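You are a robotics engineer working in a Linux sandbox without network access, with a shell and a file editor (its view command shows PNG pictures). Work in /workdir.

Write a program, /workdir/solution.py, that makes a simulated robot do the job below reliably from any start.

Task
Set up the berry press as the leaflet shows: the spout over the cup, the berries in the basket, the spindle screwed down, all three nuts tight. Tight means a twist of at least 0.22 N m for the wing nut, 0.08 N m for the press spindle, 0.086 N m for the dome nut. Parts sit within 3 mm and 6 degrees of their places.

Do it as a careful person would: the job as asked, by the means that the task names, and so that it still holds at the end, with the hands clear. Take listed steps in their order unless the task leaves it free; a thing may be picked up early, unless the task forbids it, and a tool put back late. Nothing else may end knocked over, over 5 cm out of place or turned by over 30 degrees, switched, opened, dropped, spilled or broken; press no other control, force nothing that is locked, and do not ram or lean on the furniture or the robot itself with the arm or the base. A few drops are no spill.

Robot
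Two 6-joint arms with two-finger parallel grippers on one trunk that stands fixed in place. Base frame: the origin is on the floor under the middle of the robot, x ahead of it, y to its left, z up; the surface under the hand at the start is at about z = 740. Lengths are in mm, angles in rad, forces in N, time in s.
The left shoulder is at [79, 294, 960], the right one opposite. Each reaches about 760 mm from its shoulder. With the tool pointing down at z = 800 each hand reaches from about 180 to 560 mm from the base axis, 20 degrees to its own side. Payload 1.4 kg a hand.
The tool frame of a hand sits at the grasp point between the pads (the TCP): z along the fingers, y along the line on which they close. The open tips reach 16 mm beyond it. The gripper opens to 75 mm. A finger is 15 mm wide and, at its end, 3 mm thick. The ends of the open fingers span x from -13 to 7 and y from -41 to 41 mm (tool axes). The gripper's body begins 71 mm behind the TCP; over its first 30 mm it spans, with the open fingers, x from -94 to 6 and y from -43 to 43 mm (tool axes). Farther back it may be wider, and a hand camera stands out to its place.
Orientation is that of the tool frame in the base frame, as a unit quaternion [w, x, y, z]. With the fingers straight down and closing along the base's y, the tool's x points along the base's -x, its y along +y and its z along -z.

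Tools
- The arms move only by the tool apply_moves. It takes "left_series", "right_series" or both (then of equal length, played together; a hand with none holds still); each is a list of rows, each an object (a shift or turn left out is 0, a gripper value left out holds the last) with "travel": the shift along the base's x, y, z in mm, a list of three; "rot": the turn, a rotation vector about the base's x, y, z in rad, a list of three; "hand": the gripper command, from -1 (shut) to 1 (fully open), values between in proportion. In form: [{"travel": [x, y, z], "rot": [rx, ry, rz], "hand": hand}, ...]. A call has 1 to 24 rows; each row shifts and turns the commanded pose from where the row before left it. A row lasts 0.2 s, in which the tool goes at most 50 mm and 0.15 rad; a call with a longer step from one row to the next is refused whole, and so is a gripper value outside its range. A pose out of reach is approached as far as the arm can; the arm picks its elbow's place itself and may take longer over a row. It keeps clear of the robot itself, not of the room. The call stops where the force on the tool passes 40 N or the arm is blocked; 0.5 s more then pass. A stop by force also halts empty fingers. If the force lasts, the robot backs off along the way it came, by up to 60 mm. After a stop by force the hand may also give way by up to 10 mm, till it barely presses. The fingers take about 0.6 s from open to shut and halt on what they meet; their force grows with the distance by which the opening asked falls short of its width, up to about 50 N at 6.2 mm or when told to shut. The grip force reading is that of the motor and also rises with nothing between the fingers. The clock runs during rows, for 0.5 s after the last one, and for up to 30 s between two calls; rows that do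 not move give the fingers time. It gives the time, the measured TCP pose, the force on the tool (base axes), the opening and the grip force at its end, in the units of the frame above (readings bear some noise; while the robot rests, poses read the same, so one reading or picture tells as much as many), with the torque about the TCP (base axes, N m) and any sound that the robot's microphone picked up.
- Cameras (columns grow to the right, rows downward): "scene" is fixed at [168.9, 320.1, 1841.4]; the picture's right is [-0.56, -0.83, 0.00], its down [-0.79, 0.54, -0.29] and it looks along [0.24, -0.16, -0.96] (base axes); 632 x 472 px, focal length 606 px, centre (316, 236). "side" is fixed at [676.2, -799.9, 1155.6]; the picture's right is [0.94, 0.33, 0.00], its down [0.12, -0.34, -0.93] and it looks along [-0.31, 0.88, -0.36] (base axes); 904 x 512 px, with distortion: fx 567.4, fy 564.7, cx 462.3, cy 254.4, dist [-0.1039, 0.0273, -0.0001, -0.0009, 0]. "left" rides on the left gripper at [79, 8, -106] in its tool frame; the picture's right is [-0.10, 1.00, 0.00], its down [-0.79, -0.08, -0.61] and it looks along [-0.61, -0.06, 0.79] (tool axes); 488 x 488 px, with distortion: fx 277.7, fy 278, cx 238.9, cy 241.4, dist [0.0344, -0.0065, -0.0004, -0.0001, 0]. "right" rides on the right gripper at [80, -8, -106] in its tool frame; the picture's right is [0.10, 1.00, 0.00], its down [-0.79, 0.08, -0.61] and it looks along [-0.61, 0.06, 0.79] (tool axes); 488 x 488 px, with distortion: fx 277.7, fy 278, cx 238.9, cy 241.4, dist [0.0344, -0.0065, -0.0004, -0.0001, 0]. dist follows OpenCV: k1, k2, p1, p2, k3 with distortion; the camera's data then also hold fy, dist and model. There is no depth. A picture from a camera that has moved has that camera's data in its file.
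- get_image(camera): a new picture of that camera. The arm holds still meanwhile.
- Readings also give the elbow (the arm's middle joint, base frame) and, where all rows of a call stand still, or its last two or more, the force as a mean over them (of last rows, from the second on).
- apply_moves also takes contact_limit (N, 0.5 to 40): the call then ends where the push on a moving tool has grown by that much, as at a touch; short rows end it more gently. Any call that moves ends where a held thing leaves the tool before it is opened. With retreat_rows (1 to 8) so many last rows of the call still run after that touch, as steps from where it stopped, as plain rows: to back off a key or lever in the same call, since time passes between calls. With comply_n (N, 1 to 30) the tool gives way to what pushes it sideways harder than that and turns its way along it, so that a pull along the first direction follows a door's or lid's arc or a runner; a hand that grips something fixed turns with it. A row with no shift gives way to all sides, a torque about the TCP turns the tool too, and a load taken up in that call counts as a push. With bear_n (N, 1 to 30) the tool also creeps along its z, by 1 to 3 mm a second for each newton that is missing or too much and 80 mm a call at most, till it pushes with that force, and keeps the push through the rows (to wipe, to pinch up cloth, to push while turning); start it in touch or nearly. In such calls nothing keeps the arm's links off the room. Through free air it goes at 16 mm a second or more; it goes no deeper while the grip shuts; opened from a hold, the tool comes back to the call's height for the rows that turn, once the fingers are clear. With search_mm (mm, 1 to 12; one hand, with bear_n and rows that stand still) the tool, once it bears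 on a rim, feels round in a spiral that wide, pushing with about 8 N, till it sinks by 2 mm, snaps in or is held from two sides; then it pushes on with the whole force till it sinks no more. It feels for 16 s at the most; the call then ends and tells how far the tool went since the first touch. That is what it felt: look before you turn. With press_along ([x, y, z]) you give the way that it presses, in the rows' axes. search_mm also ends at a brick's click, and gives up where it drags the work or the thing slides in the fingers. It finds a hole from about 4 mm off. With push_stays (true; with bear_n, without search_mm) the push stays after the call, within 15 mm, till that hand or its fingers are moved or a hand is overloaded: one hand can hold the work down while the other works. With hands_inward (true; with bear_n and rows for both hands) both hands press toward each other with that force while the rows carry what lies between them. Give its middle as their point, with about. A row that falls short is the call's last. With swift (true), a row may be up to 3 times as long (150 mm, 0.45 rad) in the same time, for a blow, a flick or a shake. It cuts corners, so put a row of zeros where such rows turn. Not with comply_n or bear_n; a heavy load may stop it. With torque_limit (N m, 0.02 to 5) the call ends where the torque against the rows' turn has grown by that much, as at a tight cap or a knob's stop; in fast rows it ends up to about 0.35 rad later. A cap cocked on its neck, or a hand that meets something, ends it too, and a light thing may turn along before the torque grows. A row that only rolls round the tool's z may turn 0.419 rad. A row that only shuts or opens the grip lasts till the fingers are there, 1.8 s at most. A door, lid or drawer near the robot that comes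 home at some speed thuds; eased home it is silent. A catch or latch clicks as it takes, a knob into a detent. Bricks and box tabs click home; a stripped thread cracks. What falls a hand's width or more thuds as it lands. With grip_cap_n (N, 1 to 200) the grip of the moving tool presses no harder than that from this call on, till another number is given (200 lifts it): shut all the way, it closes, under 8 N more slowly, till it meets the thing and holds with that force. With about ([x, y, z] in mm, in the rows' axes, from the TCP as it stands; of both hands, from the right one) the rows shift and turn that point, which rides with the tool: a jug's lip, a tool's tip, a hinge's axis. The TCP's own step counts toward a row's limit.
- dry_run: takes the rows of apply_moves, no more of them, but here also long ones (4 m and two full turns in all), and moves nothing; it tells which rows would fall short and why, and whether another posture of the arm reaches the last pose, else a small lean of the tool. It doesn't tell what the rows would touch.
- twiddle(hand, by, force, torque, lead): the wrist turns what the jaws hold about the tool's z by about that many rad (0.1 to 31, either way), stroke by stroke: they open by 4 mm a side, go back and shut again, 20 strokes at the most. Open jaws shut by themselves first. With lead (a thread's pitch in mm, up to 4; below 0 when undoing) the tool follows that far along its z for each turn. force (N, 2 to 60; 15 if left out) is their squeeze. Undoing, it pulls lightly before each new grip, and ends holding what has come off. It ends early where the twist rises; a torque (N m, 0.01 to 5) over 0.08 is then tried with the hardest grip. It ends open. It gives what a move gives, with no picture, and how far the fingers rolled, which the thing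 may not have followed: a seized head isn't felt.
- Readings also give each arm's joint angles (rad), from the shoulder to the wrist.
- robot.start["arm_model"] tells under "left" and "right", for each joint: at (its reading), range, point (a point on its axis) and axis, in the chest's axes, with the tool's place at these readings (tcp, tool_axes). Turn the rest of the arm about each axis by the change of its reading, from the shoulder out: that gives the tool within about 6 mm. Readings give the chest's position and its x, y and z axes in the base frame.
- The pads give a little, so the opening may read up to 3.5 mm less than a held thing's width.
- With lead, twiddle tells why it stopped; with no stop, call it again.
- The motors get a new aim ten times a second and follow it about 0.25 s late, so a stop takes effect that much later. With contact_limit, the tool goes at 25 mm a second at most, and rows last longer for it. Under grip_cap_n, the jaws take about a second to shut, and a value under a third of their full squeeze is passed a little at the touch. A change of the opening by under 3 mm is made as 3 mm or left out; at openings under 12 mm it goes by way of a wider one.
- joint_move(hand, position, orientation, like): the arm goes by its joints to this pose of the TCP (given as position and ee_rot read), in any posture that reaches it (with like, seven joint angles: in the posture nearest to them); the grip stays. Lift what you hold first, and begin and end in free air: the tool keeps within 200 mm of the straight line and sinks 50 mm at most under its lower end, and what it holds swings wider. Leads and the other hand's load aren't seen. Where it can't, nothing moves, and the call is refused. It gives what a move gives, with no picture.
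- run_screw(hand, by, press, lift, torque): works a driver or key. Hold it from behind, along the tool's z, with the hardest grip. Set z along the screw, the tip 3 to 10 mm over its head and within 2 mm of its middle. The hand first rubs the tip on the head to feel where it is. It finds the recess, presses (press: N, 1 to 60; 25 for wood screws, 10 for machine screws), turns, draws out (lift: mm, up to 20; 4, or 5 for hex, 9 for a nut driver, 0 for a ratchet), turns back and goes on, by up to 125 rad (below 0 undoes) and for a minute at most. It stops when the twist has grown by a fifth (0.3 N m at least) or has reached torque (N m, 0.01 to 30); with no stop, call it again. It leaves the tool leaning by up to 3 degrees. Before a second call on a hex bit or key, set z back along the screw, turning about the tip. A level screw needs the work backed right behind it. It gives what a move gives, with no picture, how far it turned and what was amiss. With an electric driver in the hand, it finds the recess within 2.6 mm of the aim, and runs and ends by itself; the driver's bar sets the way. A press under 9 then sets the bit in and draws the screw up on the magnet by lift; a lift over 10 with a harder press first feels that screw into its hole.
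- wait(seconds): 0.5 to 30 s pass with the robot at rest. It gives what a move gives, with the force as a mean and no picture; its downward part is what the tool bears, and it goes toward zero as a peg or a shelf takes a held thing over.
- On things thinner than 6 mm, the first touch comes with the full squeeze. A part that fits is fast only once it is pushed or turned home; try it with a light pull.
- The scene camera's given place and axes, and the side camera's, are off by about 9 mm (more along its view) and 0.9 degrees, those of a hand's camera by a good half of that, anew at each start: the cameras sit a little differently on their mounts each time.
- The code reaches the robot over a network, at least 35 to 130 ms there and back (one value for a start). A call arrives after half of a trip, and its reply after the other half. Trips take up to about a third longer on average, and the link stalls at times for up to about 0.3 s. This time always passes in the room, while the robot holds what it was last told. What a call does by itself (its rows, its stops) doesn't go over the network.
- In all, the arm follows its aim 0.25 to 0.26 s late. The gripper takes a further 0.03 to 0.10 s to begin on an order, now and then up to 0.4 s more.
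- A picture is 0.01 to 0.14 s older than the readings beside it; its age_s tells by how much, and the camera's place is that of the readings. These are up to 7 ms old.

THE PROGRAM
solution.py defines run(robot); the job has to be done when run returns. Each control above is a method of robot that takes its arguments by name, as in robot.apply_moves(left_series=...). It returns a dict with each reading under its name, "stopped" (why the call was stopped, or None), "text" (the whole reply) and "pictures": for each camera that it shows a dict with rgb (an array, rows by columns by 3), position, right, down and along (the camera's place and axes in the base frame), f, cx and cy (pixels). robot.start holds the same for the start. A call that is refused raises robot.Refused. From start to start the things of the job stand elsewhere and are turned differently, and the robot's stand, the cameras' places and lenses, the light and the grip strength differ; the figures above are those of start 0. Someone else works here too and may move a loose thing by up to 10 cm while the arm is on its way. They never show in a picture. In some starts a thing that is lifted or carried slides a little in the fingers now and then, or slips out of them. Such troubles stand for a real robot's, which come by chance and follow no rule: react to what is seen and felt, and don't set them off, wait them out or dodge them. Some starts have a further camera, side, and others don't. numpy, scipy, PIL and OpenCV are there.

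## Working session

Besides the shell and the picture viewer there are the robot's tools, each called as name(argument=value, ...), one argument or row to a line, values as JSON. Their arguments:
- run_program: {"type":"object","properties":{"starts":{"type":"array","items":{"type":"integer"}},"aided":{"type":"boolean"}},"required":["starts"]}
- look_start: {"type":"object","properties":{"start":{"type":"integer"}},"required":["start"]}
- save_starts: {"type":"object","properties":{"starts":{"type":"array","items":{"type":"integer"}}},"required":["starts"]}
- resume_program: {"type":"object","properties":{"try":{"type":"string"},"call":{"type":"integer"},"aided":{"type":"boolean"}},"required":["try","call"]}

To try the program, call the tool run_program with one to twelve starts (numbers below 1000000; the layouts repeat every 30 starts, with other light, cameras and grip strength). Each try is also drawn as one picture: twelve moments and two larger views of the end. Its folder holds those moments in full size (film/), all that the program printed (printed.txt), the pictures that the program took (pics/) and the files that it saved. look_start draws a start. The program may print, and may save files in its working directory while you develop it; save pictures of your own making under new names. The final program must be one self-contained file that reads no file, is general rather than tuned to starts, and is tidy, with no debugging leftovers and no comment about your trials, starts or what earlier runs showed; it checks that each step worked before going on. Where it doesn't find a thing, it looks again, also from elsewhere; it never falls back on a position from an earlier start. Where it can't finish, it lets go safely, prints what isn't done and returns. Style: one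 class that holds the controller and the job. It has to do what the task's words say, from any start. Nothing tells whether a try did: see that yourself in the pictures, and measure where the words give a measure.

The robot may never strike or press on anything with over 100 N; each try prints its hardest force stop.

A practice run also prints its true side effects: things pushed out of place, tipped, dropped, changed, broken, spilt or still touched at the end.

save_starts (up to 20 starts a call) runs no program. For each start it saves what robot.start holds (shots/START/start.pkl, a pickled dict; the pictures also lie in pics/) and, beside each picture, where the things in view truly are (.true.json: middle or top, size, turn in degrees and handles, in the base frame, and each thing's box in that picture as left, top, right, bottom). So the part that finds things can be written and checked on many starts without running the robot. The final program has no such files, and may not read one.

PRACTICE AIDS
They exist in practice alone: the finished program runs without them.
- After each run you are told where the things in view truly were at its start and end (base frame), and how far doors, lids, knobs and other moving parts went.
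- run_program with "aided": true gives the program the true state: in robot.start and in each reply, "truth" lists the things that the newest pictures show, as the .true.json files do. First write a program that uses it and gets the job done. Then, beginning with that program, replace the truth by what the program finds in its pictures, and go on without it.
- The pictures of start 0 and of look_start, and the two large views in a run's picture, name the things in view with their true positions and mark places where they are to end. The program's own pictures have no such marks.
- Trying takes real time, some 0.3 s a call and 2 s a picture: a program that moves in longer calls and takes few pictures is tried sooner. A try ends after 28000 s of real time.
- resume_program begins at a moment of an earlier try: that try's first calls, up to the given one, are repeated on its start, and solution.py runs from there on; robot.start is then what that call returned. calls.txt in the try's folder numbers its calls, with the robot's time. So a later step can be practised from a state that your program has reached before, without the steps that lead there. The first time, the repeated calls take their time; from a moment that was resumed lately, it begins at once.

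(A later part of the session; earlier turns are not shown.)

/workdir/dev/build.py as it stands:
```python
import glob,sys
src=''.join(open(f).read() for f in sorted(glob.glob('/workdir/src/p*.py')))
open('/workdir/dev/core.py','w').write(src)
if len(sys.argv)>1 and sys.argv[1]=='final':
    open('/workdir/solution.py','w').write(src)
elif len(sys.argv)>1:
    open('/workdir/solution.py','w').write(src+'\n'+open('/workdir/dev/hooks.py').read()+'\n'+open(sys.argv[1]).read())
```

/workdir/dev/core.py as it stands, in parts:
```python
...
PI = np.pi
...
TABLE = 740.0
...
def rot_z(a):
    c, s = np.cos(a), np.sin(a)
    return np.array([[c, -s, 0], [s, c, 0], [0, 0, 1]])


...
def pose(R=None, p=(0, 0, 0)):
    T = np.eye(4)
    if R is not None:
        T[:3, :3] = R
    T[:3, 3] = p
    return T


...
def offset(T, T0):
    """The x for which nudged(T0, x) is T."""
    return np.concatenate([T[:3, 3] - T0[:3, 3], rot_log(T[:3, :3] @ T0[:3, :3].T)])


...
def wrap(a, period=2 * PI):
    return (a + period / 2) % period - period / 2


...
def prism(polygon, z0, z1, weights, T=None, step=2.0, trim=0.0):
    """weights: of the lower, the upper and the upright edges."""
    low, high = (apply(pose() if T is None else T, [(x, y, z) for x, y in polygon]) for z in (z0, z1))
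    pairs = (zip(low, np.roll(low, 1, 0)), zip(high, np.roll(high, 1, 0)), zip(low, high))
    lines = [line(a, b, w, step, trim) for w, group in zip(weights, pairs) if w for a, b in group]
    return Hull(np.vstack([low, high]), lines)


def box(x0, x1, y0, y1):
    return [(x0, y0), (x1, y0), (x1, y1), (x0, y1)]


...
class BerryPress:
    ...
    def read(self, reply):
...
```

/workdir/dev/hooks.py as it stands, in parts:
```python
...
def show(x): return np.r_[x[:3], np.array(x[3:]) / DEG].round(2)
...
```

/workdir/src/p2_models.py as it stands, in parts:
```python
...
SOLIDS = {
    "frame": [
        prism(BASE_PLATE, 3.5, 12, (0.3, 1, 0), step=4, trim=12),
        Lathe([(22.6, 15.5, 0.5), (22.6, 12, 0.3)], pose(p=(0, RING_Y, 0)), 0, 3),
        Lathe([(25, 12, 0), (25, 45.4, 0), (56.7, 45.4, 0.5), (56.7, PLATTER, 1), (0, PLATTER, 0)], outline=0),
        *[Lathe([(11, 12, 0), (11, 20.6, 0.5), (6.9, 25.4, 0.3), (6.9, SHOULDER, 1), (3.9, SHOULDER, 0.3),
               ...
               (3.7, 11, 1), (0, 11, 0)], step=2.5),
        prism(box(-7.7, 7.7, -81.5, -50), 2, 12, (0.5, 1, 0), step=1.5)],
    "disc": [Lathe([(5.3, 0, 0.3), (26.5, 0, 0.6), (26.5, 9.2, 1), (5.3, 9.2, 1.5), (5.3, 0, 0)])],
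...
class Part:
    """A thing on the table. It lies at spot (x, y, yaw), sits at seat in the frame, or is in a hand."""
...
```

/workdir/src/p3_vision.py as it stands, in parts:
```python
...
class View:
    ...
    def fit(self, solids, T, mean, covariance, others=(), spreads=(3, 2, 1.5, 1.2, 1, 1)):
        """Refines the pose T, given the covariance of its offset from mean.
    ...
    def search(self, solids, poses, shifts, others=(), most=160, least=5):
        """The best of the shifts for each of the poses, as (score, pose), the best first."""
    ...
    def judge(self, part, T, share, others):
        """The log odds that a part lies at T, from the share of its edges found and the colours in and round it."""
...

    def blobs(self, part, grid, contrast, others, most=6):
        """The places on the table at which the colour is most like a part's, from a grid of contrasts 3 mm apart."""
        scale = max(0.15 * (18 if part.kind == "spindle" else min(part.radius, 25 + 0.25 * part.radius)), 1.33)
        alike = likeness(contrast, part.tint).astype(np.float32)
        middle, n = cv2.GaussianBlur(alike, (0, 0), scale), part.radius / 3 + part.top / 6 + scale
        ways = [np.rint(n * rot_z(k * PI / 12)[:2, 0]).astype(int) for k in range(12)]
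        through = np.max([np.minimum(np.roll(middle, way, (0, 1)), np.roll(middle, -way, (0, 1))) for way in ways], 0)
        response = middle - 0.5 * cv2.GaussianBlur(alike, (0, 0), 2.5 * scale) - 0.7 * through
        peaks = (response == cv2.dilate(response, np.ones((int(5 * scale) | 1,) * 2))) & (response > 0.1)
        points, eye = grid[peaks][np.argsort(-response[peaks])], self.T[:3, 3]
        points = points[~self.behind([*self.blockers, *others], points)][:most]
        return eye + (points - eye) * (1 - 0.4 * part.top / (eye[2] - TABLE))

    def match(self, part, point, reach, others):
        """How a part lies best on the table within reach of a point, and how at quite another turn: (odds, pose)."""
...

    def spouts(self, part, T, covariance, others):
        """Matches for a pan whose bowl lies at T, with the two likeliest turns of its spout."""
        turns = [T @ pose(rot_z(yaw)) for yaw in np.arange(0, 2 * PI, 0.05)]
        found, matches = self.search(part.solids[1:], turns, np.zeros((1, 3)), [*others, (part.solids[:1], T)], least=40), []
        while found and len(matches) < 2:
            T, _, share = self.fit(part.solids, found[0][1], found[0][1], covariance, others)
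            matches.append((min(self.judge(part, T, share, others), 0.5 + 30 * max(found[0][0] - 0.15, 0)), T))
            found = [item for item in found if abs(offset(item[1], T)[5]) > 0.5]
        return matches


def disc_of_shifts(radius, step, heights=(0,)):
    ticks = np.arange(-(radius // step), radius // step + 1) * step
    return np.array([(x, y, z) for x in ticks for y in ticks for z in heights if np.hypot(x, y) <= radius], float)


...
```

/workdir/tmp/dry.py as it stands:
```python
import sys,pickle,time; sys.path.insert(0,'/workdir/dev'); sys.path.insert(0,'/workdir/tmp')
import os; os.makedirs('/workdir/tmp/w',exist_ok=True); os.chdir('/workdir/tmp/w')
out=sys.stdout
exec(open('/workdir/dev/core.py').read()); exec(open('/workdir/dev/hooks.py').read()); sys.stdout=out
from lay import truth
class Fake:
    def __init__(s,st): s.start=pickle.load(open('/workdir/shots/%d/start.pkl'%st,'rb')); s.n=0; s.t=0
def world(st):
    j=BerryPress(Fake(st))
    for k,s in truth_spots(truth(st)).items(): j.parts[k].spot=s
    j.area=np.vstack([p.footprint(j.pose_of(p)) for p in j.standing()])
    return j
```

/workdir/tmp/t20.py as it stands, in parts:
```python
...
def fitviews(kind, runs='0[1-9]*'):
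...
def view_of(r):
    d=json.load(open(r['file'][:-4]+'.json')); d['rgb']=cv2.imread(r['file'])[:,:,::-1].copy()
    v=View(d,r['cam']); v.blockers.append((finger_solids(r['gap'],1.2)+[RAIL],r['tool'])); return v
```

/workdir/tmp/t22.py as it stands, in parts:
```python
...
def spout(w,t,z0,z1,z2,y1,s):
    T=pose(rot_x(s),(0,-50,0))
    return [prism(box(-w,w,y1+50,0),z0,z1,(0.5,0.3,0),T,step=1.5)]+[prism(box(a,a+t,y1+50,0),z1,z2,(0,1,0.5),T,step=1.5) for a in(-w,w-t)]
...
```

View /workdir/tmp/a.jpg

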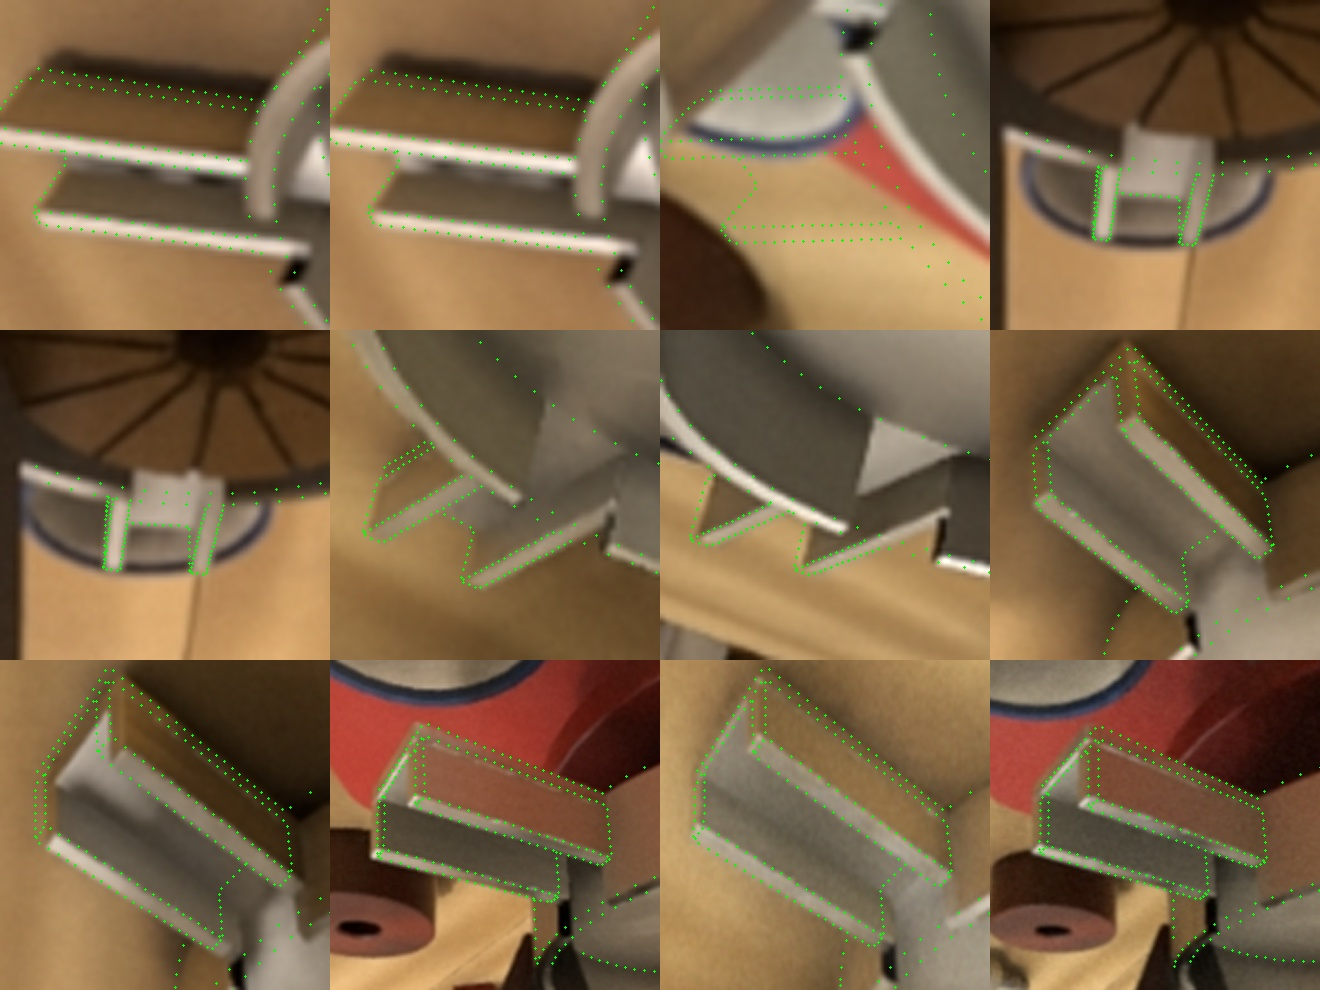

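```bash
cd /workdir && python3 - <<'E'
import re
p='src/p2_models.py'; s=open(p).read()
s=s.replace("""        prism(box(-7.7, 7.7, -81.5, -50), 2, 12, (0.5, 1, 0), step=1.5)],""","""        prism(box(-9, 9, -82, -50), 1.3, 3.8, (0.5, 0.3, 0)),
        *[prism(box(x, x + 3, -82, -50), 3.8, 13, (0, 1, 0.5)) for x in (-9, 6)]],""")
open(p,'w').write(s)
p='src/p3_vision.py'; s=open(p).read()
a=s.index("    def spouts("); b=s.index("def disc_of_shifts")
s=s[:a]+'''    def spout_turns(self, pan, T, span, others):
        """A pan whose bowl lies at T, turned by up to span: (score of the spout's edges, pose), the best first."""
        turns = [T @ pose(rot_z(yaw)) for yaw in np.arange(-span, span, min(span / 25, 0.04))]
        return self.search(pan.solids[1:], turns, np.zeros((1, 3)), [*others, (pan.solids[:1], T)], least=40)

    def spouts(self, pan, T, covariance, others):
        """Matches for a pan whose bowl lies at T, with the two likeliest turns of its spout."""
        found, matches = self.spout_turns(pan, T, PI, others), []
        while found and len(matches) < 2:
            T, _, share = self.fit(pan.solids, found[0][1], found[0][1], covariance, others)
            matches.append((min(self.judge(pan, T, share, others), 0.5 + 30 * max(found[0][0] - 0.15, 0)), T))
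            found = [item for item in found if abs(offset(item[1], T)[5]) > 0.5]
        return matches


'''+s[b:]
s=s.replace("others, most=6):","others, most=10):")
open(p,'w').write(s)
E
python3 dev/build.py; cat tmp/t10.py; cat > tmp/t23.py <<'E'
exec(open('/workdir/tmp/t20.py').read())
PARTS={k:Part(k,None) for k in SOLIDS}
R=[r for r in fitviews(None,'0[1-4][0-9]*') if r['part']!='frame' and r['load'] is None and r['part'] not in r['seated'] and not r['run'].startswith('045')]
rng=np.random.default_rng(0); seen=set()
for r in R:
    key=(r['run'][3:],r['part'],tuple(np.round(r['tool'][:3,3]/8)))
    if key in seen: continue
    seen.add(key)
    v=view_of(r); part=PARTS[r['part'].split()[0]]
    others=[(SOLIDS[k.split()[0]],T) for k,T in r['others'].items() if T is not None and k!=r['part'] and norm(T[:2,3]-r['T'][:2,3])<400]
    p=np.append((r['T']@inv(part.rest))[:2,3],TABLE); t=time.time()
    m=sorted(v.match(part,p+rot_z(rng.uniform(0,7))[:,0]*25,45,others),key=lambda m:-m[0]); t=time.time()-t
    f=[max([o for o,_ in v.match(part,p+rot_z(a)[:,0]*(75+part.radius),45,others+[(part.solids,r['T'])])],default=-9) for a in (0,2,4)]
    x=offset(m[0][1],r['T']); x[5]=wrap(x[5],2*PI/part.yaws)*(part.yaws<24)
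    print(r['run'],r['n'],r['part'],'share %.2f'%r['share'],'odds',np.array([o for o,_ in m]).round(1),show(x)[[0,1,2,5]].round(0),'false',np.round(f,1),'%.1fs'%t,flush=True)
E
OMP_NUM_THREADS=1 python3 tmp/t23.py > tmp/t23.txt 2>&1 & OMP_NUM_THREADS=1 python3 tmp/t10.py pan 0 2>&1 | tail -30; wait; cat tmp/t23.txt
```

```text
exec(open('/workdir/tmp/sv.py').read())
kind=sys.argv[1]; p=PARTS[kind]; out=[]; t0=time.time()
for run in RUNS[int(sys.argv[2])::2]:
    for i,v in enumerate(load(run)):
        big=[(PARTS[a].solids,flat(*s)) for a,s in v.all if a in('frame','leaflet') and a!=kind]
        for a,s in v.all:
            P=flat(*s)@p.rest
            if a!=kind or v.shown(p,P,big)<0.6 or v.grain(P[:3,3])>(3.5 if v.kind=='scene' else 1.8): continue
            m=sorted(v.match(p,np.r_[s[:2],TABLE],0.6*p.radius+30,big),key=lambda x:-x[0])
            if not m: continue
            S=m[0][1]@inv(p.rest)
            print(run[-11:],i,v.kind,'res %.1f vis %.2f'%(v.grain(P[:3,3]),v.shown(p,m[0][1],big)),np.array([x[0] for x in m]),'d %.0f dyaw %.2f'%(norm(S[:2,3]-s[:2]),wrap(yaw_of(S)-s[2],2*PI/p.yaws)))
print(time.time()-t0)
/041_start1 3 cal res 1.4 vis 0.67 [0.5 0.5] d 13 dyaw -2.55
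/041_start1 4 cal res 1.5 vis 0.89 [0.5 0.5] d 14 dyaw -2.09
/041_start1 5 cal res 1.6 vis 0.80 [0.5 0.5] d 12 dyaw 2.52
/041_start1 11 sweep res 1.3 vis 0.88 [3.96 1.8 ] d 13 dyaw 0.01
/041_start1 13 sweep res 1.3 vis 0.76 [5.2  0.89] d 13 dyaw -0.00
041_start22 0 scene res 2.4 vis 1.00 [3.36 0.5 ] d 8 dyaw -0.01
041_start22 11 sweep res 1.2 vis 1.00 [5.62 0.5 ] d 10 dyaw -0.04
041_start22 15 close res 1.0 vis 0.73 [6.  0.5] d 9 dyaw -0.03
044_start31 0 scene res 3.1 vis 1.00 [-6.59] d 30 dyaw -1.14
044_start31 6 cal res 1.7 vis 0.93 [0.5 0.5] d 13 dyaw -0.95
044_start31 8 sweep res 1.5 vis 0.74 [6.17 1.03] d 11 dyaw -0.01
044_start37 0 scene res 2.4 vis 1.00 [3.36 0.5 ] d 5 dyaw 0.01
044_start37 1 cal res 1.3 vis 0.98 [2.56 0.01] d 5 dyaw -0.01
044_start37 2 cal res 1.4 vis 0.63 [ 5.16 -0.46] d 3 dyaw -0.00
044_start37 8 sweep res 1.8 vis 1.00 [5.48 0.5 ] d 5 dyaw -0.00
044_start37 15 sweep res 1.6 vis 1.00 [3.2  1.26] d 8 dyaw -0.00
044_start37 17 close res 1.4 vis 0.72 [ 4.3  -0.06] d 6 dyaw 0.01
044_start44 0 scene res 2.4 vis 1.00 [3.74 0.5 ] d 9 dyaw 0.00
044_start44 13 sweep res 1.2 vis 0.76 [6.93 1.43] d 7 dyaw -0.01
044_start46 0 scene res 3.1 vis 1.00 [2.  0.5] d 16 dyaw 0.02
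044_start46 5 cal res 1.7 vis 1.00 [6.22 0.5 ] d 4 dyaw 0.01
044_start46 11 sweep res 1.7 vis 1.00 [4.03 0.5 ] d 6 dyaw -0.05
044_start46 13 sweep res 1.6 vis 1.00 [5.33 0.5 ] d 4 dyaw 0.01
044_start46 16 close res 0.8 vis 0.95 [4.64 0.5 ] d 6 dyaw -0.04
044_start51 0 scene res 2.6 vis 1.00 [2.54 0.5 ] d 22 dyaw 0.01
044_start51 1 cal res 1.7 vis 1.00 [5.17 0.5 ] d 14 dyaw -0.00
044_start51 14 sweep res 1.7 vis 0.90 [4.14 0.5 ] d 42 dyaw 0.05
044_start58 0 scene res 2.8 vis 1.00 [2.23 0.5 ] d 27 dyaw -0.03
044_start58 6 cal res 1.7 vis 0.98 [4.01 0.5 ] d 4 dyaw -0.00
33.32200813293457
014_start3 23 cup share 0.68 odds [4.9] [-0.  0.  1. -0.] false [-15.9 -10.7 -11.3] 0.2s
014_start3 37 pan share 0.51 odds [5.9 0.5] [-1. -1. -3.  2.] false [ -4.2 -10.6 -10.4] 1.3s
014_start3 39 pan share 0.66 odds [6.  0.5] [-0.  0. -0.  0.] false [ -5.7  -inf -10.1] 1.2s
014_start3 58 disc share 0.62 odds [5.3] [ 1. -1. -1. -0.] false [ -9.1 -10.5  -9. ] 0.1s
014_start3 60 disc share 0.64 odds [4.9] [ 1. -0. -1. -0.] false [ -8.8 -10.2 -18.2] 0.1s
014_start33 23 cup share 0.71 odds [4.6] [-0.  0.  0. -0.] false [ -8.6 -10.8 -10.7] 0.1s
014_start33 37 pan share 0.42 odds [5.7 0.5] [-1. -1. -3.  2.] false [ -5.7 -10.5 -10.9] 1.2s
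014_start33 54 disc share 0.62 odds [4.1] [ 1. -0. -1. -0.] false [ -9.5 -10.2  -9.2] 0.1s
014_start33 75 basket share 0.55 odds [2.6] [-0.  1. -0.  0.] false [-5.1 -5.8 -6.1] 0.1s
015_start3 23 cup share 0.13 odds [-7.9] [ 57. -10.  -3.  -0.] false [ -inf -11.2   4.8] 0.1s
016_start3 56 pan share 0.48 odds [4.2 0.5] [-1.  3. -0.  4.] false [ -inf  -9.  -10.3] 1.2s
016_start3 80 disc share 0.65 odds [4.8] [ 0. -1. -1. -0.] false [-9.5 -9.  -8.9] 0.1s
016_start3 114 basket share 0.58 odds [2.8] [-0.  1. -0.  0.] false [-5.1 -5.6 -9. ] 0.1s
016_start3 116 basket share 0.60 odds [3.3] [-0.  1. -0.  0.] false [-4.4 -5.8 -5.7] 0.1s
016_start3 148 berries share 0.35 odds [2.3] [-1. -0.  1. -0.] false [-10.4 -11.6 -11.2] 0.1s
016_start3 150 berries share 0.32 odds [1.5] [-3.  0. -2. -0.] false [-10.7 -11.8 -10.6] 0.1s
016_start3 155 berries share 0.31 odds [1.] [-2. -0. -1. -0.] false [-10.5 -11.4 -10.9] 0.1s
016_start33 23 cup share 0.70 odds [4.4] [ 0.  0.  0. -0.] false [ -8.8 -10.9 -10.9] 0.1s
016_start33 45 pan share 0.45 odds [4.  0.5] [-1.  2. -1.  2.] false [ -6.6 -10.4 -10.7] 1.2s
016_start33 67 disc share 0.66 odds [2.4] [ 0. -1. -1. -0.] false [-10.1  -9.   -8.7] 0.1s
016_start33 102 basket share 0.58 odds [2.7] [-0.  1. -0.  0.] false [-5.5 -5.8 -6. ] 0.1s
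016_start33 104 basket share 0.59 odds [2.9] [-0.  1. -0.  0.] false [-5.5 -5.8 -6. ] 0.1s
016_start33 132 berries share 0.32 odds [1.8] [-4.  0. -2. -0.] false [-10.6 -11.9 -12. ] 0.1s
016_start33 142 berries share 0.31 odds [1.3] [-4. -1.  2. -0.] false [-10.8 -12.  -12. ] 0.1s
016_start33 152 berries share 0.33 odds [1.7] [-4. -1.  2. -0.] false [-10.6 -11.9 -12. ] 0.1s
019_start3 25 cup share 0.69 odds [4.4] [ 0.  0.  1. -0.] false [ -7.5 -10.9 -11.3] 0.1s
019_start3 39 pan share 0.49 odds [6.  0.5] [-1. -1. -3.  1.] false [ -3.8 -11.   -9. ] 1.2s
019_start3 57 disc share 0.64 odds [5.2] [ 1. -0. -2. -0.] false [ -9.5  -9.5 -10. ] 0.1s
019_start3 73 basket share 0.60 odds [3.4] [-0.  1. -0.  0.] false [-4.  -5.8 -5.9] 0.1s
019_start3 75 basket share 0.59 odds [3.1] [-0.  1. -0.  0.] false [-4.3 -5.8 -5.9] 0.1s
019_start3 89 berries share 0.32 odds [2.4] [ 1. -0.  2. -0.] false [ -9.9 -11.6 -10.5] 0.1s
019_start3 105 plate share 0.54 odds [3.1] [ 0.  0. -1.  0.] false [-11.8 -12.5  -9. ] 0.1s
019_start3 107 plate share 0.57 odds [3.3] [ 0.  0. -0.  0.] false [-11.3 -11.9 -11.8] 0.1s
019_start3 124 yoke share 0.77 odds [  6.3 -11.5] [ 0. -0. -0.  0.] false [-10.  -10.1 -11.9] 0.4s
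019_start3 147 wing 1 share 0.67 odds [ 5.9 -4.2] [ 1.  1. -2.  0.] false [-11.8 -10.4  -9. ] 0.4s
025_start3 253 wing 2 share 0.66 odds [ 1.9 -6.5] [-0. -0. -0. -0.] false [ -7.4 -11.6 -11.3] 0.5s
025_start3 264 wing 2 share 0.69 odds [ 0.5 -7.3] [-0. -0. -1. -1.] false [ -9.5 -10.3  -inf] 0.4s
025_start3 287 wing 2 share 0.69 odds [ 0.5 -7.3] [-0. -0. -0.  0.] false [-10.2 -11.2  -inf] 0.4s
025_start3 299 wing 2 share 0.67 odds [ 0.6 -7.2] [-0. -0. -1. -0.] false [-13.3 -11.4 -13.7] 0.5s
028_start3 254 wing 2 share 0.67 odds [ 2.9 -5.7] [-0.  0.  0.  0.] false [-10.   -9.8 -10.6] 0.4s
030_start3 370 spindle share 0.15 odds [ 2.6 -6.7] [  18.   46.   -5. -114.] false [-8.1 -inf -9.5] 1.1s
032_start3 370 spindle share 0.21 odds [ 2.6 -9.5] [ -1.  91.   1. 155.] false [-9.5 -6.5 -9. ] 0.9s
032_start3 378 spindle share 0.23 odds [ 2.3 -3.5] [ -0.  91.   0. 155.] false [-8.9 -6.9 -9. ] 1.0s
032_start3 393 spindle share 0.21 odds [ 2.7 -8.1] [ -0.  91.  -0. 155.] false [-8.9 -6.3 -9. ] 0.9s
033_start3 370 spindle share 0.38 odds [ 2.9 -4.1] [ 2. -1.  1. -3.] false [-8.5 -5.5 -9. ] 1.1s
033_start3 372 spindle share 0.53 odds [ 3.  -3.5] [ 0.  0. -0.  0.] false [-9.  -9.4 -9.3] 1.2s
033_start3 383 spindle share 0.35 odds [ 1.2 -2.9] [-0. -0. -0.  0.] false [ -9.8 -10.8  -8.2] 1.2s
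036_start3 470 handle share 0.67 odds [ 5.6 -4.4] [ 0.  0. -0.  0.] false [-12.5  -9.  -12.3] 0.5s
036_start3 492 dome share 0.48 odds [2.7] [ 3.  1. -3. -0.] false [-13.  -12.8  -9. ] 0.1s
040_start0 29 cup share 0.65 odds [5.5] [-0. -1.  1.  0.] false [ -8.7 -13.  -15.5] 0.1s
040_start0 43 pan share 0.61 odds [4.6 0.5] [ 0.  0. -0. -2.] false [-4.4 -9.8 -inf] 1.0s
040_start0 46 pan share 0.60 odds [3.  0.5] [ 0.  0. -0. -2.] false [ -5.9 -11.   -inf] 0.9s
040_start0 63 disc share 0.76 odds [5.1] [ 0.  0. -1.  0.] false [-8.7 -9.6 -8.7] 0.1s
040_start0 66 disc share 0.75 odds [6.5] [ 0.  0. -0.  0.] false [-9.  -9.6 -8.7] 0.1s
040_start0 80 basket share 0.66 odds [3.3] [-0.  0.  0. -0.] false [-4.9 -5.8 -4.6] 0.1s
040_start0 82 basket share 0.68 odds [3.8] [-0.  0.  0. -0.] false [-3.5 -5.8 -5.8] 0.1s
040_start0 96 berries share 0.40 odds [1.4] [ 4.  7. -0. -0.] false [-12.  -11.5  -9. ] 0.1s
040_start0 98 berries share 0.34 odds [-0.5] [ 1. -2.  0. -0.] false [-10.4 -11.6  -5.8] 0.1s
040_start0 112 plate share 0.70 odds [5.2] [-0.  0.  0.  0.] false [-10.6  -9.  -13.1] 0.1s
040_start0 114 plate share 0.67 odds [4.9] [-0.  0.  0.  0.] false [-10.2 -11.6 -11.7] 0.1s
040_start0 153 yoke share 0.88 odds [  6.4 -12.6] [ 0. -0. -0.  0.] false [-11.2  -9.   -9. ] 0.2s
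040_start0 167 yoke share 0.82 odds [  5.1 -12.2] [-0.  0.  0. -0.] false [-9.8 -3.1 -inf] 0.4s
040_start0 184 wing 1 share 0.75 odds [  6.9 -13.9] [ 0. -0. -0.  0.] false [-11.7 -11.6 -10.9] 0.5s
040_start0 284 wing 2 share 0.72 odds [ 6.4 -2.3] [ 1.  1. -1.  0.] false [-11.5  -8.8 -12.8] 0.6s
040_start0 389 spindle share 0.35 odds [ 3.2 -0.2] [ -53.  -76.   -4. -167.] false [-inf -8.7 -6.7] 1.0s
040_start0 391 spindle share 0.38 odds [ 2.8 -1. ] [-40. -85.  -3. 175.] false [-inf -9.5 -5.6] 1.0s
040_start0 393 spindle share 0.40 odds [4.1 0.3] [-39. -85.  -4. 172.] false [-6.8 -inf -6.2] 1.0s
040_start0 407 spindle share 0.42 odds [ 3.2 -3.9] [ -5. -96.  -1. 177.] false [-7.9 -inf -inf] 1.0s
040_start12 29 cup share 0.59 odds [5.5] [ 1.  0. -0. -0.] false [-11.3 -11.6 -12.6] 0.1s
040_start12 31 cup share 0.64 odds [5.5] [-0. -0.  0. -0.] false [ -8.1 -11.3 -11.1] 0.1s
040_start12 84 pan share 0.32 odds [1.9 1.7] [  6.  -4.  -2. -92.] false [-11.2  -9.  -10. ] 1.0s
040_start12 95 pan share 0.37 odds [2.9 0.5] [ 3. -3. -2.  1.] false [-11.2  -9.   -8.5] 1.0s
040_start12 97 pan share 0.47 odds [2.6 0.7] [ 1. -4. -2. -1.] false [-9.4 -9.  -9.9] 1.1s
040_start12 126 disc share 0.59 odds [3.1] [ 1. -0. -1.  0.] false [-9.1 -9.2 -9.2] 0.1s
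040_start12 128 disc share 0.57 odds [2.6] [ 1. -0. -1.  0.] false [-4.5 -6.8 -5.8] 0.1s
040_start12 146 basket share 0.33 odds [3.1] [ 8. -1. -3. -0.] false [-4.  -5.6 -4.7] 0.1s
040_start12 157 basket share 0.24 odds [3.3] [10. -3. -4.  0.] false [-1.5 -5.4 -4.3] 0.1s
040_start4 29 cup share 0.62 odds [2.2] [-0.  0.  0.  0.] false [-11.9 -12.1 -11.7] 0.1s
040_start4 48 pan share 0.54 odds [3.8 0.5] [ 0.  0. -0.  1.] false [ -9.6 -12.2  -inf] 1.1s
040_start4 51 pan share 0.52 odds [1.  0.5] [ 0.  0. -0.  1.] false [-9.1 -9.5 -9. ] 1.0s
040_start4 67 disc share 0.46 odds [5.] [ 3.  1. -3.  0.] false [-10.4  -9.6  -9.8] 0.1s
040_start4 69 disc share 0.64 odds [4.7] [ 1.  0. -1.  0.] false [-9.3 -9.7 -9.8] 0.1s
040_start4 87 basket share 0.64 odds [3.4] [ 0.  0. -0.  0.] false [-3.9 -4.6 -5.1] 0.1s
040_start4 103 berries share 0.37 odds [3.4] [-2.  1.  2. -0.] false [-11.3 -11.1 -11.2] 0.1s
040_start4 105 berries share 0.41 odds [2.2] [ 0.  0. -0. -0.] false [-11.  -10.9 -11.3] 0.1s
```

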